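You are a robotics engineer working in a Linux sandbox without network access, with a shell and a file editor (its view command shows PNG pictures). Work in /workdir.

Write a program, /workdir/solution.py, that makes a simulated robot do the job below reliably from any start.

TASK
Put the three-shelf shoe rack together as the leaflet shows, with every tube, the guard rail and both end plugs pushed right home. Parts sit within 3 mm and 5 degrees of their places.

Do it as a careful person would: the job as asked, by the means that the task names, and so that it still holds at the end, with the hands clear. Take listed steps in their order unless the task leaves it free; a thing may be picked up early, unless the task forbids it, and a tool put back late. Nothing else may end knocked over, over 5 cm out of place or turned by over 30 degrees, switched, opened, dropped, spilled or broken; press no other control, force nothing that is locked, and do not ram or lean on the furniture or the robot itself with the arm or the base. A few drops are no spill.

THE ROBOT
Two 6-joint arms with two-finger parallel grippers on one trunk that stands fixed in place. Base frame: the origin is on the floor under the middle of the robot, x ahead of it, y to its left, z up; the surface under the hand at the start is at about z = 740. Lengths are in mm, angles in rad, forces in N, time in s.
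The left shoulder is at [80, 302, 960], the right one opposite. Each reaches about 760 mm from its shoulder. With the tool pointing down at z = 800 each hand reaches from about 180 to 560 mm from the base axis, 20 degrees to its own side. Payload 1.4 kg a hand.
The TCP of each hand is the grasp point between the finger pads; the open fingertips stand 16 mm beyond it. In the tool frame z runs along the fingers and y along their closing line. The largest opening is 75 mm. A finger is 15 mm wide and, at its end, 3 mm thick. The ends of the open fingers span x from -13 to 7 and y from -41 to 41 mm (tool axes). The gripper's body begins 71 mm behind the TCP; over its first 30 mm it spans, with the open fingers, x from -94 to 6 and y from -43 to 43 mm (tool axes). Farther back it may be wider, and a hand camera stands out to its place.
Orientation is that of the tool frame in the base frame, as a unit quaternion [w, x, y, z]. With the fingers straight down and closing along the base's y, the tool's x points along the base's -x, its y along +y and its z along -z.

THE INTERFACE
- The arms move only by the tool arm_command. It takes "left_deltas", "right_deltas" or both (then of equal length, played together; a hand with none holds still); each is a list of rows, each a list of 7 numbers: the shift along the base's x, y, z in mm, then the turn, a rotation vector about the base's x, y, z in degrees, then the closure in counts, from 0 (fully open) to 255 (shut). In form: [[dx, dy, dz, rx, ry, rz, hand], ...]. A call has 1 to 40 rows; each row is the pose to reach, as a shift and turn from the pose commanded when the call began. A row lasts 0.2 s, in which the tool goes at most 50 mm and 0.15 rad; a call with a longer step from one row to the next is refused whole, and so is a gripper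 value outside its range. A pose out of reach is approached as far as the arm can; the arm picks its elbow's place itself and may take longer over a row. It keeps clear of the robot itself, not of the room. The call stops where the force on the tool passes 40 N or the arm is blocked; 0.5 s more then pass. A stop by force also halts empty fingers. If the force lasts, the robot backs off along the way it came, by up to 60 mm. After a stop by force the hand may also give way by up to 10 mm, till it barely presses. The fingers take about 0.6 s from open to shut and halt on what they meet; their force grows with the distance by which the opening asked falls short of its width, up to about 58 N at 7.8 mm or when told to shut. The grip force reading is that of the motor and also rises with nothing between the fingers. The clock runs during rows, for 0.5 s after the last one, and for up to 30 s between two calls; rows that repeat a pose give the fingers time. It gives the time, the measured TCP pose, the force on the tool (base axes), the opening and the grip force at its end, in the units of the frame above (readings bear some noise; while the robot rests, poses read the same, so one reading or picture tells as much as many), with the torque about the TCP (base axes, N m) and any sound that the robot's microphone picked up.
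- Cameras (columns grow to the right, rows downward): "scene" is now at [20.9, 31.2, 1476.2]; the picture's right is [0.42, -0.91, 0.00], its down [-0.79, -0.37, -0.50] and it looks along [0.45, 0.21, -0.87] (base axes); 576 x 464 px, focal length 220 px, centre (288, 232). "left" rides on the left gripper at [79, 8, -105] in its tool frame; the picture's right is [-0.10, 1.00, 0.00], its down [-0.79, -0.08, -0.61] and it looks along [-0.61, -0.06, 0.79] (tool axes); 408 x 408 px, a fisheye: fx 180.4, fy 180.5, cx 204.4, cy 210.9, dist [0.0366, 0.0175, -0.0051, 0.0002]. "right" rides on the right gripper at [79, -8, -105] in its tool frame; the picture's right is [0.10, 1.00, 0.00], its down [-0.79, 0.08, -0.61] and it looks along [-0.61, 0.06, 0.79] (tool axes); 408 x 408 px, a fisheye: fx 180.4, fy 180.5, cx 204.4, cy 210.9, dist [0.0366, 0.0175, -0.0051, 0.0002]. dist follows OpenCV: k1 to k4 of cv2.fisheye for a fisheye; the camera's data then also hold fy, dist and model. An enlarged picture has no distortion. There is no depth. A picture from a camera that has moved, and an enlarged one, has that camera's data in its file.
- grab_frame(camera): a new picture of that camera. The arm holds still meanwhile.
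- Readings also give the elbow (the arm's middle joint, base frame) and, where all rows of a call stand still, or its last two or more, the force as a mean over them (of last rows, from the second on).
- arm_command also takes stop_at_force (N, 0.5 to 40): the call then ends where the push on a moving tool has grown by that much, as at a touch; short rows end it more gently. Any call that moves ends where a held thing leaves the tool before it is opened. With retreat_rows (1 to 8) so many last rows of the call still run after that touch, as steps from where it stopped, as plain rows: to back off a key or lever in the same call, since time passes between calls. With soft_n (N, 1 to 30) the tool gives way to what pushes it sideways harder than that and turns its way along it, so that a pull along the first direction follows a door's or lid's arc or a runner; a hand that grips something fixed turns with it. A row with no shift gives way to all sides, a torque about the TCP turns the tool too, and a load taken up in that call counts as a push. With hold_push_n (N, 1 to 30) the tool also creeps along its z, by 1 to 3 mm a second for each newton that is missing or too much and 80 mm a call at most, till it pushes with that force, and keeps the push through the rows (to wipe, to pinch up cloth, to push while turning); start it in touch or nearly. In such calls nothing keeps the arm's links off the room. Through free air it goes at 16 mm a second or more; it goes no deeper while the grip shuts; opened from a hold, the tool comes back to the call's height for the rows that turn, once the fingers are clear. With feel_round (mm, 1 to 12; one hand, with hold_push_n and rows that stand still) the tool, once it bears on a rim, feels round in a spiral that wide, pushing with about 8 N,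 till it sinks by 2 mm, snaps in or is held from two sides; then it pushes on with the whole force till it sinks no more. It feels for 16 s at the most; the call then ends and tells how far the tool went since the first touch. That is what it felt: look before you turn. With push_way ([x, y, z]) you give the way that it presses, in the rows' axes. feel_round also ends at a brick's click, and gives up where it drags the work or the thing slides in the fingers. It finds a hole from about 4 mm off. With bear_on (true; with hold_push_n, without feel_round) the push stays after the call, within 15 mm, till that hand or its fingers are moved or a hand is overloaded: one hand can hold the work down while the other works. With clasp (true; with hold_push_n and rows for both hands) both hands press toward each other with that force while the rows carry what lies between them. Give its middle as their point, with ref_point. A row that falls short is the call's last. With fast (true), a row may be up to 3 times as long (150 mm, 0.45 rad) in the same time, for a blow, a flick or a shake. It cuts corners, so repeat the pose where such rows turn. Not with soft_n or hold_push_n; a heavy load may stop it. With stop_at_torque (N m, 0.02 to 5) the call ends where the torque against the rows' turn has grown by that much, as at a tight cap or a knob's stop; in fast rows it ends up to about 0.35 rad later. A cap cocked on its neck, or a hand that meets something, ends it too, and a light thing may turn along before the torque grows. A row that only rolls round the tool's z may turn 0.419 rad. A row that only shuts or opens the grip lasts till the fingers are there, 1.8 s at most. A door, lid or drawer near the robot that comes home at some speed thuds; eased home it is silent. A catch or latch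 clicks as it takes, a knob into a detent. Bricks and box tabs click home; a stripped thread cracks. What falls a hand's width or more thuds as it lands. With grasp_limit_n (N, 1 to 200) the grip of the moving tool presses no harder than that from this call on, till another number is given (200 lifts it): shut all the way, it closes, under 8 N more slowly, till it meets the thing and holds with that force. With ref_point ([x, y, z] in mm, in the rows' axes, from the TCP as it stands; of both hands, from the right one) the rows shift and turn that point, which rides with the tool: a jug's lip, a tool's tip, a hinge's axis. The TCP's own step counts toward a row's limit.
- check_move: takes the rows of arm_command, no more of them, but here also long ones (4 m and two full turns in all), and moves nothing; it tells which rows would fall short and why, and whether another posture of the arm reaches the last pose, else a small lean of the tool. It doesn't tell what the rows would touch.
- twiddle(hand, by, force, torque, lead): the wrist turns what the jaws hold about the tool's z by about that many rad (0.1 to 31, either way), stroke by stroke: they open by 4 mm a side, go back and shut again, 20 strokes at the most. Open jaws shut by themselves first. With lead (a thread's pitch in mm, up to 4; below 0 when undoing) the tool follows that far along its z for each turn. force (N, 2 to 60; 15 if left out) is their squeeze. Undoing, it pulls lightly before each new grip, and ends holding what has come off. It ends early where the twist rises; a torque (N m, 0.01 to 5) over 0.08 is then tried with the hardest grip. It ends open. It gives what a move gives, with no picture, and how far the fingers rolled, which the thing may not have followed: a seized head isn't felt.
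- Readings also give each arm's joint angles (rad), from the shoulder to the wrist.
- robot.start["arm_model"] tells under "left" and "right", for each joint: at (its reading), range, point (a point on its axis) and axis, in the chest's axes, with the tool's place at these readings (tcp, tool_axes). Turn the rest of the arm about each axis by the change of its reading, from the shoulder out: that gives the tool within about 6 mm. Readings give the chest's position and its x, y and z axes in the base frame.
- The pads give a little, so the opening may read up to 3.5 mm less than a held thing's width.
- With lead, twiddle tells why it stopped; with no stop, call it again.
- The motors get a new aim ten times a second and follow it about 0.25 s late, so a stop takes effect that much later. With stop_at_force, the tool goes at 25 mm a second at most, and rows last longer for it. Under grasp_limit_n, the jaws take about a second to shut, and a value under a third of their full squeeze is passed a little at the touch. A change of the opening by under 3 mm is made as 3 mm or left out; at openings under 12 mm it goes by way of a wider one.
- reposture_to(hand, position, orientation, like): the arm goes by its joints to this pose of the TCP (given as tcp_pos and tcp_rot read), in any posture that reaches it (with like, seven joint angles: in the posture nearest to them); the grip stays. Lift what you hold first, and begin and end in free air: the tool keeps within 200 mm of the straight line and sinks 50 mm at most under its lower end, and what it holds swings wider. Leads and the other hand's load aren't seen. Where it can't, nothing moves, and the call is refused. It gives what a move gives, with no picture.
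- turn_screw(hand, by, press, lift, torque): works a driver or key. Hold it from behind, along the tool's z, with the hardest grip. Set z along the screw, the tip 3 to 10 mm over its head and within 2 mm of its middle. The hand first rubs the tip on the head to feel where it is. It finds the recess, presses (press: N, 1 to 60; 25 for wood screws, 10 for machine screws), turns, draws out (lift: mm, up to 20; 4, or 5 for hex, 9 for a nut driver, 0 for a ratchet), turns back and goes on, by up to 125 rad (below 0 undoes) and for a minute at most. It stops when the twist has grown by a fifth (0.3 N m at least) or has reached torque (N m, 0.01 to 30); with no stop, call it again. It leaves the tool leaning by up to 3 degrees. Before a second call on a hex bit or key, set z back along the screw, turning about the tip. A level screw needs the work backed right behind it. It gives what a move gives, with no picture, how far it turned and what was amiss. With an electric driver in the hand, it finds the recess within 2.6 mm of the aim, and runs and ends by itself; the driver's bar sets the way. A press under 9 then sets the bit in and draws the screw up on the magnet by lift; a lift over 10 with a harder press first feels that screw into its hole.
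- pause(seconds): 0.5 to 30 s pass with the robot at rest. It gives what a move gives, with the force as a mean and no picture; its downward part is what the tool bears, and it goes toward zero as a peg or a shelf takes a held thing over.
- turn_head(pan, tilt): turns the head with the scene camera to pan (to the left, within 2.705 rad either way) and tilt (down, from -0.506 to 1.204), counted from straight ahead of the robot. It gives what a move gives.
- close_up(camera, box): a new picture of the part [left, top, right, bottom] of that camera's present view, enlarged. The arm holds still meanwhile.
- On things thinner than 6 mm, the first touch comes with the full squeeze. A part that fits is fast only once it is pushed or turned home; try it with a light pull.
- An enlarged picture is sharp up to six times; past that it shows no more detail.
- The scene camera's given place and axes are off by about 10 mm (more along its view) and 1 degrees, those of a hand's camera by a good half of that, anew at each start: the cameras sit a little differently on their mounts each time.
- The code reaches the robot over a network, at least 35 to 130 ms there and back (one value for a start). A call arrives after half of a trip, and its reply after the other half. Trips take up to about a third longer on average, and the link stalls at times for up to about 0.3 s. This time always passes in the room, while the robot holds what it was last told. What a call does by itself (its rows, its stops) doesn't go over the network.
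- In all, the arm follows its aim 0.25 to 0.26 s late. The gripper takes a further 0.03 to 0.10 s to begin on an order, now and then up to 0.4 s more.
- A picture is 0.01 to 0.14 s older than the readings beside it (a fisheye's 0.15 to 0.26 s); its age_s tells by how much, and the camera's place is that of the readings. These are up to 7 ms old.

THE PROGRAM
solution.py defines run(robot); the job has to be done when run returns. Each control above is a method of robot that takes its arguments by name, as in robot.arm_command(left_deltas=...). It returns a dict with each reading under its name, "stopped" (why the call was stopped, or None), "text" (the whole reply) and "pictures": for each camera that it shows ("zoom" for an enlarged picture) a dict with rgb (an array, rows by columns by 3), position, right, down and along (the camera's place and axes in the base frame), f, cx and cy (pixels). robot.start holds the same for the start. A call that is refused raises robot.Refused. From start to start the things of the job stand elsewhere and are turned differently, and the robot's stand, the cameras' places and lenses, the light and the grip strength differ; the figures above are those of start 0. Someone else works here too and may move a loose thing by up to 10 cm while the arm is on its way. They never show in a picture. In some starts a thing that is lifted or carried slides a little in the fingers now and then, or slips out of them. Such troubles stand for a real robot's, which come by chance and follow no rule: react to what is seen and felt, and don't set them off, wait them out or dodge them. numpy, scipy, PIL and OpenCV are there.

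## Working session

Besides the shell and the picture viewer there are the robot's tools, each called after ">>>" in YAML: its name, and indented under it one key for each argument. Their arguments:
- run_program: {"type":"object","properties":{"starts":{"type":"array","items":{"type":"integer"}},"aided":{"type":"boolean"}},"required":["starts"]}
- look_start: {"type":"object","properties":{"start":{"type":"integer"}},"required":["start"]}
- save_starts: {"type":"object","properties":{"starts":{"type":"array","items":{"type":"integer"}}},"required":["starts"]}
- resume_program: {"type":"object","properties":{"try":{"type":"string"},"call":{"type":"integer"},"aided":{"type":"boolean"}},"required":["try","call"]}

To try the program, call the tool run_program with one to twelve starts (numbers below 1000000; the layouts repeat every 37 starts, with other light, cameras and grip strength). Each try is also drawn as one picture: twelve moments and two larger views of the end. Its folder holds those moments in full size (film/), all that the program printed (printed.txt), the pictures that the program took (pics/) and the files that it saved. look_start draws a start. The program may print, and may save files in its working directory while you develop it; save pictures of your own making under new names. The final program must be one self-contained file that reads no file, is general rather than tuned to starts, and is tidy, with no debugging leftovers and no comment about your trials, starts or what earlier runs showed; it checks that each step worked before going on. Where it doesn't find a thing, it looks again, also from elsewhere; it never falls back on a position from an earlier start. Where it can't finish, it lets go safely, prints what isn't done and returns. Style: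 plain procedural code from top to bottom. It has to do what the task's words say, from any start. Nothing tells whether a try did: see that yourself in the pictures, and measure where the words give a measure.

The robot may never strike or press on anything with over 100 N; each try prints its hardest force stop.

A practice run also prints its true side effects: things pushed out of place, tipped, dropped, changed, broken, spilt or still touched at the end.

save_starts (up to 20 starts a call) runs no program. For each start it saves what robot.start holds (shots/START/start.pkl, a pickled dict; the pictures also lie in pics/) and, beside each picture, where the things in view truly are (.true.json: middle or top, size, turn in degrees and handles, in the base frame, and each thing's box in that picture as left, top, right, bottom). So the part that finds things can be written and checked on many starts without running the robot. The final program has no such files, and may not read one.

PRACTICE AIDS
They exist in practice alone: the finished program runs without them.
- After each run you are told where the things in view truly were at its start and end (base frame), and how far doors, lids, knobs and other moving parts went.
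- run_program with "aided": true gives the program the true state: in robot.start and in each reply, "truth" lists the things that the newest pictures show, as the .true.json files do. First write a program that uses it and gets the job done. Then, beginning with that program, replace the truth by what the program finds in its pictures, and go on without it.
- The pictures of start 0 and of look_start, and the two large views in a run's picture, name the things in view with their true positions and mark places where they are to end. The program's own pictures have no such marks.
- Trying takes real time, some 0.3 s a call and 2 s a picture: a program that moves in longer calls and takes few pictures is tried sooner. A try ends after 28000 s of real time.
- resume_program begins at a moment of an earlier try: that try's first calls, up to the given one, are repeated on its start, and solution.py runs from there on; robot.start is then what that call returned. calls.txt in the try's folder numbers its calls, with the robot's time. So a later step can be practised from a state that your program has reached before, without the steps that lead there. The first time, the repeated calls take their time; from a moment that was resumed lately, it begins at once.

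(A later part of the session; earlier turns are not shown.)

View /workdir/tmp/a.png

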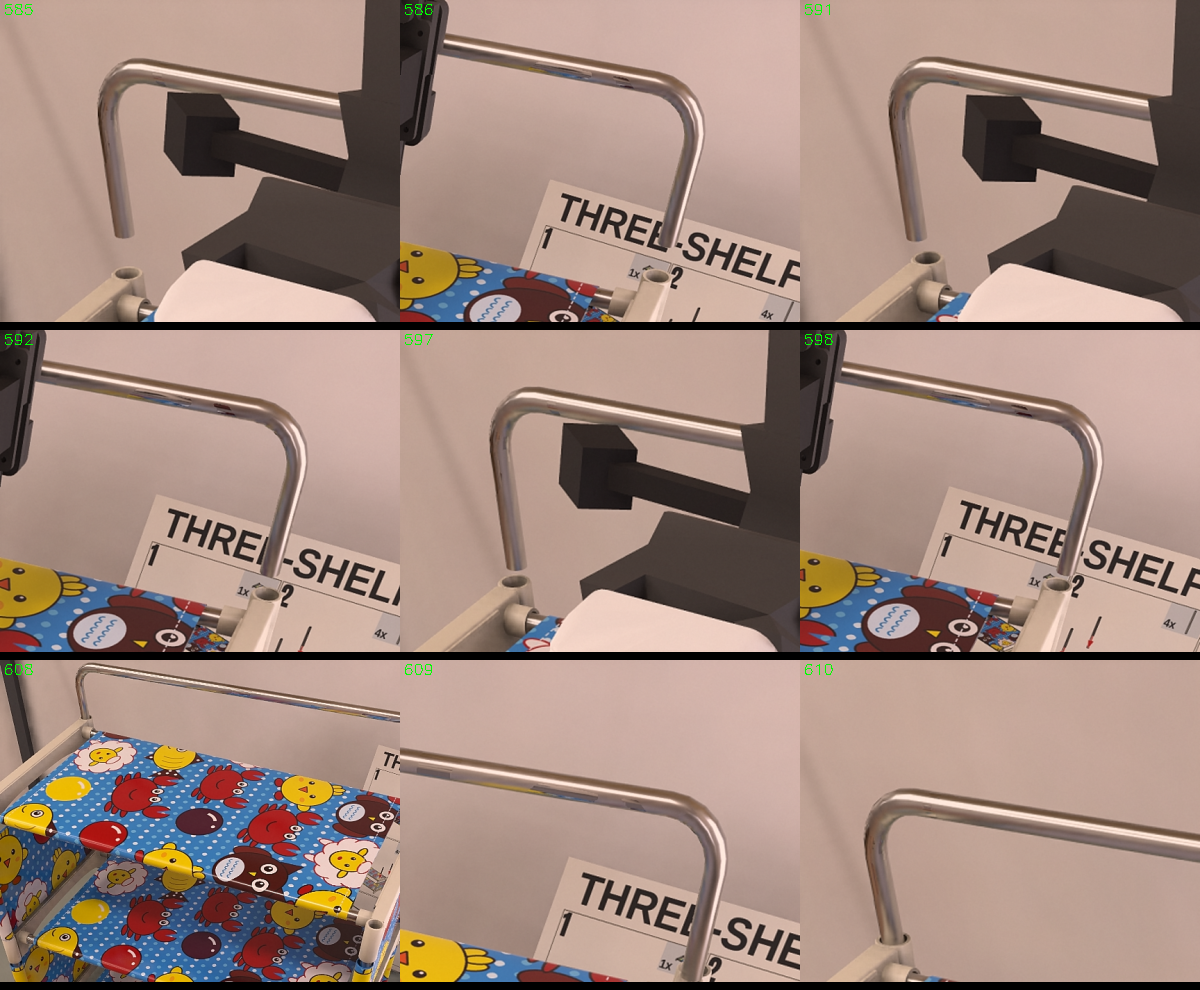

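```bash
cd /workdir && grep -n "^def " src/steps.py | head -100 && sed -n 245,300p src/steps.py
```

```text
11:def map_room():
18:def map_things():
43:def named(kind):
47:def socket(level, k):
51:def ends_from_right(level):
55:def end_sockets(level, end):
60:def post_top(level, k):
64:def radial(hand, heading, radius, z, pitch, yaw=0.0, roll=0.0):
71:def park(hand):
84:def board_pictures(camera):
99:def in_hand(part):
103:def search_board(find, count):
112:def look_at_board():
118:def follow_board(tubes, panels):
126:def move_board(move):
133:def misses_at(T):
138:def find_shelves():
156:def find_board():
170:def learn_arms():
195:def get_ready():
208:def grip(hand, T, G, start, opening, width, check):
228:def let_go(hand, opening):
233:def put_down(hand):
249:def corner_at(point, heading, pitch):
254:def press_on(points, force):
270:def meeting_place(giving, taking, approach, part, opening, least):
289:def plan_hand_over(givings, takings, part, opening):
302:def hand_over(meeting, taking, approach, opening, width, see, rest):
333:def bar_grip(end, side, along, pitch):
338:def find_shelf_near(old):
350:def see_rack():
359:def check_rack():
367:def base_place():
379:def plan_base(T, place):
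397:def bring_base_near():
427:def beside_socket(level, k):
434:def turned_to(T, hold, heading):
439:def tube_seating(level, k, hold, least):
455:def plan_tube(level, k):
486:def rod_is_there(T, radius, skip):
501:def see_tube_over(level, k):
524:def upright_at(T, point, own=(0, 0, 0)):
530:def insert_tube(level, k):
557:def take_tube(level, k):
567:def place_tube(level, k):
584:def see_post(level, k):
595:def count_posts(level):
606:def place_tubes(level):
628:def panel_between(near, far):
633:def see_standing_panel(n):
646:def panel_grip(T, seat, least):
663:def plan_panel(level, end):
685:def far_sleeve_shows(T, q):
692:def far_sleeve_in_sight():
704:def see_far_sleeve(belief, whole=None):
716:def see_held_panel(mouth=None):
739:def see_panel_twist():
749:def bring_panel_to(hover):
770:def sleeve_misses(near, far):
775:def thread_far_sleeve(near, far, upright, tilted):
795:def slide_panel_on(near, far):
816:def panel_seat(level, end):
820:def see_wall(level, end):
837:def lift_panel(T, G, skip):
846:def tube_tops(level, end):
852:def place_panel(level, end):
881:def place_panels(level):
889:def see_loose_shelf(n):
898:def see_held_shelf(hand, rough=False):
908:def shelf_seat(level):
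912:def corner_misses(T, target):
916:def lift_shelf(hand, G):
927:def giving_grips(T, end, least):
934:def push_shelf_out(end):
963:def fetch_shelf(grips, rate_placing):
981:def close_in(target, misses):
987:def lower_shelf(level):
1011:def take_shelf(hover, seat):
1035:def seat_shelf(level):
1050:def place_shelf(level):
1075:def see_rail(belief, standing, skip):
1089:def see_held_rail(hand):
1098:def far_sockets():
1102:def rail_seat(mouths):
1106:def least_leg_depth(mouths):
1110:def insert_rail():
1145:def see_standing_rail(*doubt):
1158:def slide_board():
1182:def plan_rail_lift():
1194:def draw_rail_out():
1215:def take_rail(hover, seat):
1236:def guard_heights():
1250:def place_rail():
1285:def plug_seating(mouth, pitch, least=-9.0):
1297:def plan_plug(T, mouth):
1318:def see_standing_plug(T):
1325:def plug_is_there(T):
1336:def see_plug_over(mouth):
1352:def insert_plug(mouth):
1369:def take_plug(mouth):

FINGER_CORNER = np.array([7.0, 0, 16])


def corner_at(point, heading, pitch):
    """Tool pose with the fingers' lowest corner at a point."""
    return tool(point, heading, pitch) @ shift(*-FINGER_CORNER)


def press_on(points, force):
    """Push down with the left hand's shut fingers on the first of some points of the rack that they reach well."""
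    skip = [*named('rack'), *named('post'), *named('wall'), 'rail']
    options = [(n / 8 + abs(pitch - 50) / 300 + abs(yaw) / 300, corner_at(point, bearing('left', point) + yaw, pitch))
               for n, point in enumerate(points) for pitch in range(10, 81, 10) for yaw in range(-48, 49, 16)]
    G, _ = easiest(options, lambda G, least: ease('left', [G, shift(z=20) @ G], 0, skip=skip, least=least), -0.3)
    if G is None:
        raise Failed('a place to press on is out of reach')
    note('press on', G[:3, 3], force, _)  # DEV
    fingers('left', 0)
    travel('left', shift(z=20) @ G)
    line('left', shift(z=-3) @ G, 4, touch=True)
    press('left', -force * UP, FINGER_CORNER)
    rise('left', 30, 10)


def meeting_place(giving, taking, approach, part, opening, least):
    """Pose of a part at which the right hand can offer it and the left one take it, and its worth."""
    held = load(inv(giving), *part)

    def rate(T, least):
        worth = ease('right', [T @ giving, T @ giving @ shift(z=-40)], opening, held, ['other arm'], least, NOTHING)
        if worth > least:
            other = balls('right', joints_for('right', T @ giving, 2)[0], opening, None)
            worth = min(worth, ease('left', [T @ taking, T @ approach], opening, least=least, other=other))
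        return worth

    heading = np.arctan2(taking[1, 2], taking[0, 2])
    options = [(abs(yaw + 10) / 300 + abs(y) / 1500 + abs(z - 1000) / 1500 + abs(x - 320) / 1500,
                flat(x, y, z, np.radians(yaw) - heading) @ shift(*-taking[:3, 3]))
               for x in range(240, 441, 20) for y in range(-60, 101, 20) for z in (920, 940, 980, 1020, 1060)
               for yaw in (-55, -40, -25, -10, -3, 5, 20)]
    return easiest(options, rate, least)


def plan_hand_over(givings, takings, part, opening):
    """The best of some grips of the right hand and of the left one (each with its approach), and where they meet."""
    best, least = None, -0.2
    for giving, (taking, approach) in itertools.product(givings, takings):
        meeting, least = meeting_place(giving, taking, approach, part, opening, least)
        if meeting is not None:
            best = giving, (meeting, taking, approach)
    if best is None:
        raise Failed('the hands find no place to meet')
    note('meeting', best[0][:3, 3], best[1][1][:3, 3], (best[1][0] @ best[1][1])[:3, 3], np.degrees(yaw_of(best[1][0])), least)  # DEV
    return best
```

```bash
cd /workdir && sed -n 1060,1300p src/steps.py
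```

```text
        S['rack'].append(seat)
        map_things()
        draw_away('left', 35 * UP - 20 * where('left')[:3, 2], 12)
    seat_shelf(level)


# ---------------------------------------------------------------- the guard rail

RAIL_BALLS = np.array([[x, 0, 0, 8.0] for x in range(-200, 201, 20)]
                      + [[end * HALF_LENGTH, 0, z, 8] for end in (-1, 1) for z in range(-70, 0, 15)])
RAIL_LOAD = 0.6, np.array([0, 0, -10.0]), RAIL_BALLS
RAIL_TIPS = np.array([[-HALF_LENGTH, 0, -RAIL_HEIGHT], [HALF_LENGTH, 0, -RAIL_HEIGHT]])
HOLDER_WIDTH = (16.0, 24.0)


def see_rail(belief, standing, skip):
    """Work the rail's bar and legs into a belief, and their tips unless it stands. Gives each seen leg's picture."""
    pictures = [None, None]
    for n in (1, 0):
        tip, top = RAIL_TIPS[n], RAIL_TIPS[n] * [1, 1, 0]
        picture = close_view('scene', put(belief['T'], [top, tip - 15 * UP, 0.5 * top]), 25)
        see_sides(belief, picture, 0.45 * top, 0.85 * top, TUBE_RADIUS, skip)
        if see_sides(belief, picture, top - 30 * UP, tip + (22 if standing else 2) * UP, TUBE_RADIUS, skip):
            pictures[n] = picture
            if not standing:
                see_end(belief, picture, tip, -UP, TUBE_RADIUS, skip, plain=True)
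    return pictures


def see_held_rail(hand):
    belief = held_belief(hand, 2.5, [1.5, 3.5 if hand == 'right' else 1.5, 1.5])
    T = belief['T']  # DEV
    pictures = see_rail(belief, False, named('rack'))
    told('held rail', belief, T, *RAIL_TIPS)  # DEV
    seen_held(hand, belief['T'])
    return pictures


def far_sockets():
    return np.array([socket(2, end_sockets(2, end)[1]) for end in ends_from_right(2)])


def rail_seat(mouths):
    return flat(*mouths.mean(0) + (RAIL_HEIGHT - SOCKET_DEPTH) * UP, np.arctan2(*(mouths[1] - mouths[0])[1::-1]))


def least_leg_depth(mouths):
    return (mouths - put(held_at('left'), RAIL_TIPS))[:, 2].min()


def insert_rail():
    """Bring both legs of the held rail into the far sockets and push it down.

    Once in, it is not lifted again: it would take the shelf along.
    """
    mouths, taken = far_sockets(), S['left']['held']
    for _ in range(4):
        for _ in range(5):
            S['left']['held'] = taken
            for mouth, picture in zip(mouths, see_held_rail('left')):
                if picture:
                    seen, score = find_ring(picture, picture['from'], mouth, 5, *SOCKET_MOUTH[:3])
                    note('  mouth', seen - mouth, score)  # DEV
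                    mouth[:] = seen if score > SOCKET_MOUTH[3] else mouth
            seat = rail_seat(mouths)
            above = shift(z=SOCKET_DEPTH + 8) @ seat
            misses = put(held_at('left'), RAIL_TIPS) - put(above, RAIL_TIPS)
            note('rail misses', misses.ravel())  # DEV
            if np.abs(misses[:, :2]).max() < 1.5 and np.abs(misses[:, 2]).max() < 3.5:
                break
            close_in(above, misses)
        line('left', tool_for('left', shift(z=4) @ seat), 2.5, touch=True)
        note('rail half', (put(held_at('left'), RAIL_TIPS) - mouths).ravel())  # DEV
        if least_leg_depth(mouths) > 3:
            line('left', tool_for('left', shift(z=-8) @ seat), 4, touch=True)
            for force in (5, 9):
                press('left', -force * UP, hold=2)
                note('rail down', (put(held_at('left'), RAIL_TIPS) - mouths).ravel())  # DEV
                if least_leg_depth(mouths) > 13:
                    break
            return
        line('left', tool_for('left', shift(z=6) @ above), 5)
    raise Failed('the rail does not go into its sockets')


def see_standing_rail(*doubt):
    """Bring the pose of the rail on the board up to date. Says how far it has moved."""
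    old = S['rail']
    belief = dict(T=old, cov=spread(*doubt))
    seen = see_rail(belief, True, ['rail'])
    told('rail stands', belief, old)  # DEV
    if not any(seen):
        raise Failed('the rail is not to be seen')
    S['rail'] = belief['T']
    map_things()
    return np.linalg.norm(S['rail'][:3, 3] - old[:3, 3])


def slide_board():
    """Draw the board a little away from the robot's trunk by one of its empty tube holders."""
    by, middle = S['slide'], np.mean(S['board'][2:])
    options = [(abs(p[1] - middle) / 300 + abs(pitch - 75) / 300, tool(p, heading, pitch))
               for p in S['holders'] for heading in range(-90, 91, 15) for pitch in range(55, 91, 10)]

    def rate(G, least):
        return ease('left', [G, shift(z=40) @ G, shift(by, 0, 40) @ G], 36, skip=['board'], least=least)

    G, _ = easiest(options, rate, -0.5)
    if G is None:
        raise Failed('the rail stands too near to the robot')
    note('slide board', G[:3, 3], G[:3, 2], _)  # DEV
    grip('left', G, G, shift(z=40) @ G, 36, HOLDER_WIDTH, lambda: True)
    moved = haul('left', np.array([1.0, 0, 0]), by)
    note('  slid', moved, S['left']['gap'])  # DEV
    S['slide'] -= moved
    move_board(shift(moved))
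    fingers('left', 36)
    state('  opened')  # DEV
    rise('left', 40, 12)
    park('left')


def plan_rail_lift():
    """Grip of the right hand on the bar of the standing rail, or None."""
    T = S['rail']
    picks = [(along / 600 + abs(pitch - 60) / 300, tool([-along, 0, 0], 0, pitch))
             for along in range(110, 171, 15) for pitch in range(40, 91, 10)]

    def rate(G, least):
        return ease('right', [T @ G, shift(z=100) @ T @ G], 26, skip=['rail'], least=least)

    return easiest(picks, rate, 0.2 if S['slide'] > 8 else -1)[0]


def draw_rail_out():
    """Stand the gripped rail upright and lift it out of its holders, bearing toward the far leg lest that jam."""
    T, S['rail'] = S['rail'], None
    take_up('right', T, RAIL_LOAD)
    upright = upright_at(T, put(T, RAIL_TIPS.mean(0)), RAIL_TIPS.mean(0))
    line('right', tool_for('right', shift(z=2) @ upright), 4)
    for _ in range(3):
        line('right', tool_for('right', upright @ shift(2, 0, 38)), 4)
        held = S['right']['held']
        see_held_rail('right')
        if put(held_at('right'), RAIL_TIPS[1])[2] > BOARD_Z + 27:
            S['right']['held'] = held
            return rise('right', 70, 20)
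        note('MISHAP the far leg is not out')  # DEV
    line('right', tool_for('right', upright), 4, touch=True)
    let_go('right', 26)
    S['rail'] = T
    rise('right', 40, 12)
    raise Failed('the rail does not come out of its holders')


def take_rail(hover, seat):
    """Lift the rail with the right hand and pass it to the left one, which takes the middle of its bar."""
    if S['rail'] is None:
        raise Failed('the rail is not to be found')
    if S['slide'] > 8 and plan_rail_lift() is None:
        slide_board()
    see_standing_rail([12, 7, 1], [3, 0.1, 3])
    T, giving = S['rail'], plan_rail_lift()
    if giving is None:
        raise Failed('the rail is out of reach')
    grips = [(abs(pitch - 10) / 300 + beyond / 100, tool(np.zeros(3), -90, pitch, 90) @ shift(z=-beyond))
             for pitch in (0, 5, 10, 15) for beyond in (0, 5)]
    taking, _ = easiest(grips, lambda G, least: ease('left', [hover @ G, seat @ G], 26, least=least), -99)
    note('rail grips', twist(taking), _, giving[:3, 3], np.degrees(np.arcsin(-giving[2, 2])))  # DEV
    giving, plan = plan_hand_over([giving], [(taking, taking @ shift(z=-45))], RAIL_LOAD, 26)
    grip('right', T, T @ giving, shift(z=40) @ T @ giving, 26, TUBE_WIDTH,
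         lambda: see_standing_rail([12, 3, 1], [1.5, 0.1, 1]) < 5)
    draw_rail_out()
    hand_over(*plan, 26, TUBE_WIDTH, see_held_rail, rigid(turn([np.pi / 2, 0, 0]), 16 * UP))


def guard_heights():
    """How far the bar of the rail on the rack is above its seat, at either end."""
    seat, heights = rail_seat(far_sockets()), []
    for top in RAIL_TIPS * [1, 1, 0]:
        belief = dict(T=seat, cov=spread([0.1, 0.5, 6], [1, 1, 0.1]))
        picture = close_view('scene', put(seat, [top, 0.45 * top]), 30)
        if not see_sides(belief, picture, 0.45 * top, 0.85 * top, TUBE_RADIUS, list(S['boxes']), 0.5):
            S['guard'] = None
            raise Failed('the rail does not stand on the rack')
        told('guard', belief, seat, 0.65 * top)  # DEV
        heights.append(put(belief['T'], 0.65 * top)[2] - seat[2, 3])
    return np.array(heights)


def place_rail():
    see_rack()
    if S['guard'] is None:
        seat = rail_seat(far_sockets())
        hover = shift(z=SOCKET_DEPTH + 16) @ seat
        if not S['left']['held']:
            take_rail(hover, seat)
            check_rack()
        travel('left', tool_for('left', hover), 25)
        insert_rail()
        line('left', shift(z=0.5) @ where('left'), 5, touch=True)
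        let_go('left', 26)
        S['guard'] = seat
        map_things()
        back_off('left')
    for force in (9, 12, 15, 15):
        park('left')
        see_rack()
        heights = guard_heights()
        if heights.max() < 2:
            return
        note('MISHAP rail is not down', heights)  # DEV
        high = RAIL_TIPS[heights.argmax(), 0]
        press_on(put(S['guard'], [[share * high, 0, heights.max() + TUBE_RADIUS] for share in (0.7, 0.5, 0.3)]), force)
    raise Failed('the rail does not go right down')


# ---------------------------------------------------------------- the plugs

PLUG_LOAD = 0.05, np.zeros(3), np.array([[0, 0, -8, 8.0], [0, 0, -20, 5]])
PLUG_TIP = np.array([0, 0, -PLUG_LENGTH])
PLUG_STEM = PLUG_LENGTH - PLUG_HEAD
PLUG_WIDTH = (12.5, 15.6)


def plug_seating(mouth, pitch, least=-9.0):
    """Best tool pose that seats a plug, held at this pitch, in the socket at `mouth`, and its worth."""
    out, view = bearing('left', mouth), np.degrees(np.arctan2(*(mouth - S['scene'][:3, 3])[1::-1]))
    places = [(abs(yaw) / 300 + max(0, 30 - abs(out + yaw - view)) / 100, corner_at(mouth + 2 * UP, out + yaw, pitch))
              for yaw in range(-48, 49, 12)]

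    def rate(G, least):
        return ease('left', [G, shift(z=PLUG_STEM + 14) @ G], 28, skip=named('rack'), least=least)

    return easiest(places, rate, least)


def plan_plug(T, mouth):
    """Tool pose that grips the plug at T by its head, so that it can be seated at `mouth`."""
    plans = {}
```

```bash
cd /workdir && cat tmp/j1.py; ls runs/066_start419 | head; sed -n 530,562p runs/066_start419/calls.txt | cut -c1-260; python3 tmp/j1.py 066_start419 535 556
```

```text
exec(open('/workdir/o2.py').read())
L=load_log(sys.argv[1])
for e in L:
    if int(sys.argv[2])<=e['n']<=int(sys.argv[3]) and 'r' in e:
        r=e['r']; print(e['n'],e['name'],r['t'],r['left_tcp_pos'],np.round(r['left_joint angles'],3),r['left_contact_force'],r['left_finger_gap'],'cmd0',e['cmd0']['left'][:3,3],'row',np.round(list(e['rows'].values())[0],1) if e['rows'] else None, r['stopped'])
calls.txt
film
film.png
pics
printed.txt
solution.py
530 1013.1 s close_up
531 1013.2 s close_up
532 1015.3 s arm_command
533 1015.4 s close_up
534 1015.5 s close_up
535 1017.6 s arm_command
536 1017.7 s close_up
537 1017.9 s close_up
538 1019.6 s arm_command
539 1019.7 s close_up
540 1019.8 s close_up
541 1021.9 s arm_command
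542 1022.0 s close_up
543 1022.2 s close_up
544 1023.9 s arm_command
545 1026.9 s arm_command
546 1029.5 s arm_command
547 1032.6 s arm_command
548 1037.0 s arm_command
549 1038.3 s arm_command
550 1039.7 s arm_command
551 1041.7 s arm_command
552 1050.5 s arm_command
553 1050.6 s close_up
554 1051.1 s close_up
555 1051.2 s close_up
556 1051.5 s close_up
557 1052.0 s close_up
558 1052.4 s close_up
559 1052.8 s close_up
560 1053.0 s close_up
561 1053.3 s close_up
562 1053.8 s close_upTraceback (most recent call last):
  File "/workdir/tmp/j1.py", line 2, in <module>
    L=load_log(sys.argv[1])
  File "<string>", line 29, in load_log
FileNotFoundError: [Errno 2] No such file or directory: '/workdir/runs/066_start419/log.pkl'
```

```bash
cd /workdir && grep -n "rail misses\|rail half\|rail down\|guard\|CHECK\|rail grips\|held rail" runs/067_start419/trace.txt | cut -c1-220; grep -n "^def " src/move.py
```

```text
28:[65 99s] CHECK ready at call 65 real 112
33:[81 133s] CHECK base_shelf at call 81 real 144
69:[185 316s] CHECK lower_tubes at call 185 real 330
107:[250 433s] CHECK lower_panels at call 250 real 437
131:[279 492s] CHECK middle_shelf at call 279 real 490
166:[378 677s] CHECK upper_tubes at call 378 real 664
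209:[452 813s] CHECK upper_panels at call 452 real 808
235:[491 913s] CHECK top_shelf at call 491 real 911
238:[494 913s] rail grips [0.   0.   0.   1.75 0.   0.  ] 1.00 [-125.    0.    0.] 50.00
241:[510 941s] held rail scene sides 2.0 s0|scene sides 2.3 s0|scene end 2.9 s1|scene sides 1.6 s0|scene end 3.6 s0 turn [-0.35  0.21 -0.17] moved [-0.38 -0.12 -0.62] sd [0.4 0.8 2.1] moved [ 0.91 -0.14 -2.19] sd [0.4 0.
242:[515 951s] held rail scene sides 1.9 s5|scene sides 1.5 s6|scene end 2.0 s1|scene sides 1.2 s3|scene end 2.1 s3 turn [ 1.67  1.6  -0.15] moved [-4.44 -0.82  0.24] sd [0.5 1.  1.8] moved [ -3.57  -1.11 -11.58] sd [0.5
245:[529 990s] held rail scene sides 2.5 s3|scene sides 2.1 s5|scene end 3.4 s2|scene sides 2.7 s1|scene sides 2.0 s2|scene end 4.0 s0 turn [-2.03  0.88 -2.08] moved [-4.15 -0.27  0.88] sd [0.4 2.3 1.2] moved [11.34 -0.8
248:[529 990s] rail misses [-3.28 -0.97 11.69 13.37 -1.51  4.55]
249:[532 993s] held rail scene sides 2.1 s3|scene sides 2.2 s6|scene end 3.2 s3|scene sides 2.6 s1|scene sides 1.9 s5|scene end 3.3 s0 turn [-1.85  0.73 -1.75] moved [-2.87  0.32 -0.06] sd [0.4 2.5 1.2] moved [ 9.93  0.5
252:[532 993s] rail misses [ 2.61  4.14 -2.35 -0.6   4.15 -0.22]
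253:[535 995s] held rail scene sides 2.1 s3|scene sides 2.2 s8|scene end 3.2 s6|scene sides 2.6 s1|scene sides 2.0 s2|scene end 1.4 s3 turn [-2.29  0.83 -1.81] moved [-1.62  0.53 -0.36] sd [0.3 2.7 1.2] moved [11.61  0.6
256:[535 995s] rail misses [ 0.52 -0.77 -1.29  0.82 -0.77 -2.07]
257:[536 998s] rail half [ 1.37 -0.65 -4.3   1.86 -1.21 -5.94]
258:[538 1004s] rail down [  4.52  -0.45  -5.62   1.45  -1.04 -13.32]
259:[539 1008s] rail down [  2.8    2.77 -20.22  -2.89   2.24 -20.87]
261:[546 1023s] guard scene sides 2.6 s1 turn [-0.    0.03  0.  ] moved [ 0.   -0.   -0.96] sd [0.1 0.6 0.4]
262:[547 1023s] guard scene sides 2.7 s1 turn [-0.    0.04 -0.  ] moved [ 0.   -0.   -0.99] sd [0.1 0.6 0.4]
263:[547 1023s] CHECK guard_rail at call 547 real 1022
285:[607 1142s] CHECK end_plugs at call 607 real 1161
10:def call(name, **arguments):
22:def play(hand, poses, **options):
40:def give(hand, q, force, point):
46:def drag(hand, q):
53:def follow(hand, path, touch=False, rest=2):
74:def paced(hand, path, pace, easing=3):
86:def line(hand, target, pace=25.0, touch=False):
92:def swing(hand, postures, pace=35.0):
100:def settle(hand, target, point=(0, 0, 0), within=(0.8, 2.0), tries=4):
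113:def press(hand, force, point=(0, 0, 0), hold=3):
123:def haul(hand, way, length):
145:def bear_down(hand, by):
153:def fingers(hand, opening, rows=3):
177:def box(name, T, half):
181:def block(name, low, high):
185:def balls(hand, q, gap, held):
196:def distances(points, boxes=None):
203:def present_balls(hand):
210:def clearance(hand, q, gap, held=None, skip=(), other=None):
224:def detours(hand, q):
233:def strays(hand, start, goal, count):
244:def route(hand, goal, room=22.0):
294:def travel(hand, target, pace=35.0):
298:def come_back(hand, target):
305:def ease(hand, poses, gap, held=None, skip=(), least=-9.0, other=None):
318:def easiest(options, rate, least=-9.0):
330:def load(pose, weight, centre, balls, rests=()):
336:def take_up(hand, T, part, rests=None):
342:def held_at(hand):
346:def seen_held(hand, T):
352:def tool_for(hand, T):
357:def in_sight(hand, G, point, skip=()):
365:def draw_away(hand, way, pace):
372:def rise(hand, by, pace):
376:def back_off(hand, by=45.0, pace=15.0):
```

```bash
cd /workdir && sed -n 1,176p src/move.py
```

```text
# ---------------------------------------------------------------- moving
# The joints are soft, so every row leads the wanted posture by what friction
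# and the held weight will take away again.

FRICTION = np.array([2.0, 0.0, 2.5, 2.5, 4.0, 4.0]) / 1000


def call(name, **arguments):
    try:
        reply = getattr(S['robot'], name)(**arguments)
    except S['robot'].Refused as refusal:
        raise Failed(f'{name} was refused: {refusal}')
    record(name, arguments, reply)  # DEV
    if 'left_tcp_pos' in reply:
        for hand in ('left', 'right'):
            read_arm(hand, reply)
    return reply


def play(hand, poses, **options):
    """Send the arm through poses, given as it reads them. Says whether it got through."""
    arm = S[hand]
    for first in range(0, len(poses), 40):
        part = poses[first:first + 40]
        steps = [gap_between(arm['command'], T) for T in part]
        rows = [[*map(float, s[:3]), *map(float, np.degrees(s[3:])), arm['closure']] for s in steps]
        reply = call('arm_command', **{hand + '_deltas': rows}, **options)
        short = reply['stopped'] or 'out of reach' in reply['text']
        arm['command'] = chain(hand, arm['q'])[0] if short else part[-1]
        if arm['held'] and (arm['gap'] < 4 or 'left the tool' in str(reply['stopped'])):
            arm['held'] = None
            raise Failed(f'a part slipped out of the {hand} hand')
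        if short:
            return False
    return True


def give(hand, q, force, point):
    """How far the joints yield to the reaction of a force (N) that acts at a point of the tool."""
    T, axes, points = chain(hand, q)
    return jacobian(T @ shift(*point), axes, points)[:3].T @ force / 1000 / STIFFNESS


def drag(hand, q):
    """Each joint's lag from friction, and its sag under what the hand holds."""
    held = S[hand]['held']
    friction = FRICTION + [0, 0.65e-3 * abs(own_weight(*chain(hand, q))[1]) + 1e-4, 0, 0, 0, 0]
    return friction, give(hand, q, held['weight'] * UP, held['centre']) if held else 0 * q


def follow(hand, path, touch=False, rest=2):
    """Take the joints along a list of postures. With `touch`, the way may end against something."""
    arm, last = S[hand], S[hand]['q']
    friction, sag = drag(hand, last)
    lead = posture(hand, arm['command'])[0] - last - sag
    way = np.clip(lead / friction, -1, 1)
    strain = lead - way * friction
    rows = []
    for k, q in enumerate(path):
        friction, sag = drag(hand, q)
        way, last = np.clip(way + (q - last) / 0.0006, -1, 1), q
        rows.append(q + friction * way + sag + strain * max(0, 1 - (k + 1) / min(len(path), 4)))
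    through = play(hand, [chain(hand, q)[0] for q in rows + rows[-1:] * rest])
    if through and not touch:
        arm['command'] = chain(hand, arm['q'] + rows[-1] - last)[0]
    miss = gap_between(chain(hand, last)[0], chain(hand, arm['q'])[0])  # DEV
    DEV['log'][-1]['miss'] = miss  # DEV
    if np.linalg.norm(miss[:3]) > 4 and not touch: note('  missed by', hand, miss[:3], np.degrees(miss[3:]))  # DEV
    return through


def paced(hand, path, pace, easing=3):
    """Postures along path(0..1), eased at both ends, with the tool going at most `pace` mm a row."""
    s = np.linspace(0, 1, 25)
    poses = [chain(hand, path(v))[0] for v in s]
    steps = np.array([gap_between(A, B) for A, B in zip(poses, poses[1:])])
    cost = np.maximum(np.linalg.norm(steps[:, :3], axis=1), 320 * np.linalg.norm(steps[:, 3:], axis=1)) / pace
    done = np.r_[0, np.cumsum(cost + 1e-9)]
    count = int(np.ceil(done[-1]))
    share = np.cumsum(np.convolve(np.ones(count), np.ones(min(count, easing))))
    return [path(v) for v in np.interp(share / share[-1] * done[-1], done, s)]


def line(hand, target, pace=25.0, touch=False):
    """Straight move of the true tool to `target`."""
    first, last = chain(hand, S[hand]['q'])[0], chain(hand, reach(hand, target))[0]
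    follow(hand, paced(hand, lambda s: posture(hand, blend(first, last, s))[0], pace), touch)


def swing(hand, postures, pace=35.0):
    """Move by the joints through some postures."""
    corners = [S[hand]['q'], *postures]
    path = sum((paced(hand, lambda s: a + s * (b - a), pace, 5) for a, b in zip(corners, corners[1:])), [])
    if not follow(hand, path, rest=4) and np.abs(S[hand]['q'] - corners[-1]).max() > 0.06:
        raise Failed(f'the {hand} arm was stopped on its way')


def settle(hand, target, point=(0, 0, 0), within=(0.8, 2.0), tries=4):
    """Work against friction till `point` of the tool is where `target` has it."""
    for _ in range(tries):
        now = where(hand)
        error = put(target, point) - put(now, point)
        upright = np.linalg.norm(gap_between(now, target)[3:]) < 0.012
        if np.linalg.norm(error[:2]) < within[0] and abs(error[2]) < within[1] and upright:
            break
        aim = shift(*(0.85 * error)) @ now if upright else blend(now, target, 0.9)
        line(hand, aim, min(12, 0.5 + np.linalg.norm(error) / 2))
    DEV['e'] = put(target, point) - put(where(hand), point)  # DEV


def press(hand, force, point=(0, 0, 0), hold=3):
    """One push with so many newtons from where the tool stands, eased off again within the call."""
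    q = S[hand]['q']
    first, rest = posture(hand, S[hand]['command'])[0], q + drag(hand, q)[1]
    last = rest + give(hand, q, force, point)
    grow = paced(hand, lambda s: first + s * (last - first), 25.0)
    fall = paced(hand, lambda s: last + s * (rest - last), 30.0)
    play(hand, [chain(hand, p)[0] for p in grow + grow[-1:] * hold + fall + fall[-1:] * 2])


def haul(hand, way, length):
    """Drag what the hand grips along `way`, leading the soft arm on by small steps. Says how far it came."""
    start, q = where(hand), S[hand]['q']
    softness = way @ jacobian(*chain(hand, q))[:3] @ give(hand, q, way, (0, 0, 0))
    done, aim = 0.0, 2 * softness

    def lead_to(last):
        first = posture(hand, S[hand]['command'])[0]
        path = paced(hand, lambda s: first + s * (last - first), 8.0)
        play(hand, [chain(hand, p)[0] for p in path + path[-1:] * 2])

    while done < length - 5 and aim - done < 20 * softness:
        aim += 5
        q = reach(hand, shift(*done * way) @ start)
        lead_to(q + give(hand, q, (aim - done) / softness * way + 2 * UP, (0, 0, 0)))
        done = (where(hand) - start)[:3, 3] @ way
        state(f'  haul {(aim - done) / softness:.1f} {done:.1f}', hand)  # DEV
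    lead_to(S[hand]['q'])
    state(f'  eased', hand)  # DEV
    return (where(hand) - start)[:3, 3] @ way


def bear_down(hand, by):
    """Push straight down, as hard as would take the free tool `by` mm lower. The push stays."""
    q = S[hand]['q']
    step = give(hand, q, -UP, (0, 0, 0))
    step *= -by / (jacobian(*chain(hand, q))[2] @ step)
    follow(hand, paced(hand, lambda s: q + s * step, 6), touch=True)


def fingers(hand, opening, rows=3):
    S[hand]['closure'] = int(round(255 * (1 - opening / FULL_OPEN)))
    play(hand, [S[hand]['command']] * rows)
    return S[hand]['gap']


# ---------------------------------------------------------------- keeping clear
# Things are boxes in S['boxes']; the arm, and what it holds, is a set of balls.

FINGER_BALLS = np.array([[-3, 1, 8, 8], [-7, 2, -10, 10], [-14, 4, -30, 14], [-14, 12, -55, 18], [-50, 12, -58, 18]])
BODY_BALLS = np.array([[-22, 16, -92, 30], [-22, -16, -92, 30], [-66, 16, -92, 30], [-66, -16, -92, 30],
                       [-44, 0, -140, 38], [-44, 0, -190, 45]])
WRIST = np.array([-44, 0, -166.0])
CAMERA_BALLS = np.array([[84, 8, -112, 18], [58, 8, -126, 10], [35, 8, -135, 10], [12, 8, -143, 10]])
PLATE_EDGE = 165.0
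OWN_BODY = dict(plate=(inv(shift(0, 0, 430)), np.array([PLATE_EDGE, 465, 430])),
                left=(inv(shift(55, 300, 900)), np.array([67, 55, 108])),
                right=(inv(shift(55, -300, 900)), np.array([67, 55, 108])))
NOTHING = np.zeros((1, 3)), np.zeros(1)
FIRST_FOREARM_BALL, FIRST_BODY_BALL = 4, 11
FIRST_FINGER_BALL = FIRST_BODY_BALL + len(BODY_BALLS) + len(CAMERA_BALLS)
FIRST_LOAD_BALL = FIRST_FINGER_BALL + 2 * len(FINGER_BALLS)
```

```bash
cd /workdir && sed -n 294,385p src/move.py; sed -n 978,1050p src/steps.py; sed -n 205,247p src/steps.py
```

```text
def travel(hand, target, pace=35.0):
    swing(hand, route(hand, reach(hand, target)), pace)


def come_back(hand, target):
    """Return to a pose if the hand has had to leave it."""
    if np.linalg.norm(where(hand)[:3, 3] - target[:3, 3]) > 30:
        note('MISHAP hand had to leave')  # DEV
        travel(hand, target, 25)


def ease(hand, poses, gap, held=None, skip=(), least=-9.0, other=None):
    """1 if the poses lie well within reach and clear of things, 0 if one is at a limit or touches."""
    worst = 1.0
    for T in poses:
        q, margin = joints_for(hand, T, 2)
        worst = min(worst, margin / 0.12)
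        if worst > least:
            worst = min(worst, clearance(hand, q, gap, held, skip, other) / 18)
        if worst <= least:
            break
    return worst


def easiest(options, rate, least=-9.0):
    """The option with the best rate(option, least) less its cost, and that worth. Options are (cost, option)."""
    best = None
    for cost, option in sorted(options, key=lambda o: o[0]):
        if 1 - cost <= least:
            break
        worth = rate(option, least + cost) - cost
        if worth > least:
            best, least = option, worth
    return best, least


def load(pose, weight, centre, balls, rests=()):
    """What the hand holds: the part's pose in the tool frame, its weight, its balls, and poses to leave it at."""
    return dict(pose=pose, weight=weight, centre=put(pose, centre), balls=np.c_[put(pose, balls[:, :3]), balls[:, 3]],
                own=(weight, centre, balls), rests=rests)


def take_up(hand, T, part, rests=None):
    """Note that the hand now holds the part that stood at T."""
    S[hand]['held'] = load(inv(where(hand)) @ T, *part, rests or [T])
    map_things()


def held_at(hand):
    return where(hand) @ S[hand]['held']['pose']


def seen_held(hand, T):
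    """Note where the held part was seen."""
    held = S[hand]['held']
    S[hand]['held'] = load(inv(where(hand)) @ T, *held['own'], held['rests'])


def tool_for(hand, T):
    """Tool pose that puts the held part at T."""
    return T @ inv(S[hand]['held']['pose'])


def in_sight(hand, G, point, skip=()):
    """1 if the hand's camera has a good view of a point with the tool at G, 0 if it barely shows."""
    C = G @ S[hand]['mount'] @ nudge(S[hand]['x'][MOUNT])
    aside = np.degrees(np.arccos(unit(put(inv(C), point))[2]))
    apart = distances(np.linspace(C[:3, 3], point, 30)[2:-4])[[name not in skip for name in S['boxes']]]
    return min(1, (62 - aside) / 5, (apart.min() - 3) / 8)


def draw_away(hand, way, pace):
    """Straight along `way`, by as much of it as the arm can reach."""
    ways = [s * way for s in np.linspace(0, 1, 11)[1:] if joints_for(hand, shift(*s * way) @ where(hand))[1] > 0.02]
    if ways:
        line(hand, shift(*ways[-1]) @ where(hand), pace)


def rise(hand, by, pace):
    draw_away(hand, by * UP, pace)


def back_off(hand, by=45.0, pace=15.0):
    draw_away(hand, -by * where(hand)[:3, 2], pace)
    hand_over(*plan, 28, BAR_WIDTH, see_held_shelf, shift(z=RIM_Z - TABLE_Z))


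def close_in(target, misses):
    """Bring the held part toward a pose. Small misses are made up only in part, as the joints overshoot them."""
    size = np.abs(misses).max()
    line('left', tool_for('left', blend(held_at('left'), target, 0.7 if size < 6 else 1)), min(8, 0.5 + size / 3))


def lower_shelf(level):
    """Set the held shelf on the four tubes below it, so that every corner goes down."""
    seat = shelf_seat(level)
    above = shift(z=SOCKET_DEPTH + 6) @ seat
    for _ in range(3):
        for _ in range(5):
            see_held_shelf('left')
            misses = corner_misses(held_at('left'), above)
            note('shelf misses', misses.T.ravel())  # DEV
            if np.abs(misses[:, :2]).max() < 1.5 and np.abs(misses[:, 2]).max() < 3:
                break
            close_in(above, misses)
        line('left', tool_for('left', shift(z=8) @ seat), 2.5, touch=True)
        S['left']['held']['weight'] = 0
        line('left', tool_for('left', shift(z=-6) @ seat), 2.5, touch=True)
        see_held_shelf('left')
        misses = corner_misses(held_at('left'), seat)
        note('shelf down', misses.T.ravel())  # DEV
        if misses[:, 2].max() < 10:
            return
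        line('left', tool_for('left', shift(z=15) @ above), 4)
    raise Failed('a shelf does not go onto its tubes')


def take_shelf(hover, seat):
    if not S['loose']:
        raise Failed('a shelf is not to be found')
    see_loose_shelf(0)
    T = S['loose'][0]
    grips = [(abs(along + 30) / 400 + abs(pitch - 40) / 300, bar_grip(end, np.sign(seat[0, 1]), along, pitch))
             for end in (-1, 1) for along in range(-70, 40, 10) for pitch in range(15, 66, 3)
             if (along + 106) * np.tan(np.radians(pitch)) > 17]

    def rate_placing(G, least):
        return ease('left', [hover @ G, seat @ G], 28, least=least)

    def rate_direct(G, least):
        picking = ease('left', [T @ G, shift(z=60) @ T @ G], 28, skip=[('loose', 0), 'table'], least=least)
        return min(rate_placing(G, least), picking)

    G, _ = easiest(grips, rate_direct, -0.3)
    if G is not None: note('shelf grip', twist(G), np.degrees(np.arcsin(-G[2, 2])), _)  # DEV
    if G is None:
        fetch_shelf(grips, rate_placing)
    else:
        lift_shelf('left', G)


def seat_shelf(level):
    """Check that every corner of a shelf is right down on its tube, and press on one that is not."""
    for _ in range(4):
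        park('left')
        T = see_shelf(S['rack'][level], spread(10, 2))
        if T is None:
            raise Failed('a shelf is not where it was put')
        heights = corner_misses(T, S['rack'][level])[:, 2]
        note('shelf sits', corner_misses(T, S['rack'][level]).T.ravel())  # DEV
        if heights.max() < 2.5:
            return
        press_on([put(T, SOCKETS[heights.argmax()])], 15)
    raise Failed('a shelf does not go right down')


def place_shelf(level):

# ---------------------------------------------------------------- gripping

def grip(hand, T, G, start, opening, width, check):
    """Go from the tool pose `start` straight to G, on the part at T, and shut the fingers on that width."""
    S['missed'].append(T[:3, 3])
    fingers(hand, opening, 2)
    travel(hand, start)
    if not check():
        raise Failed('a part is no longer where it was')
    come_back(hand, start)
    settle(hand, start, within=(1.2, 3))
    line(hand, G, 10, touch=True)
    if np.linalg.norm(where(hand)[:3, 3] - G[:3, 3]) < 7:
        settle(hand, G, within=(1.0, 1.2), tries=2)
        if width[0] < fingers(hand, 0) < width[1]:
            return S['missed'].pop()
    note('grip failed', S[hand]['gap'], where(hand)[:3, 3] - G[:3, 3])  # DEV
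    fingers(hand, opening)
    line(hand, start, 15)
    raise Failed('the fingers do not get hold of a part')


def let_go(hand, opening):
    S[hand]['held'] = None
    fingers(hand, opening)


def put_down(hand):
    """Leave what the hand holds at a place where it rests safely."""
    def rate(T, least):
        return ease(hand, [tool_for(hand, T), tool_for(hand, shift(z=45) @ T)], 26, least=least)

    T, _ = easiest([(0, T) for T in S[hand]['held']['rests']], rate, -99)
    travel(hand, tool_for(hand, shift(z=45) @ T), 22)
    settle(hand, tool_for(hand, shift(z=32) @ T))
    line(hand, tool_for(hand, T), 4, touch=True)
    let_go(hand, 28)
    back_off(hand)


FINGER_CORNER = np.array([7.0, 0, 16])
```

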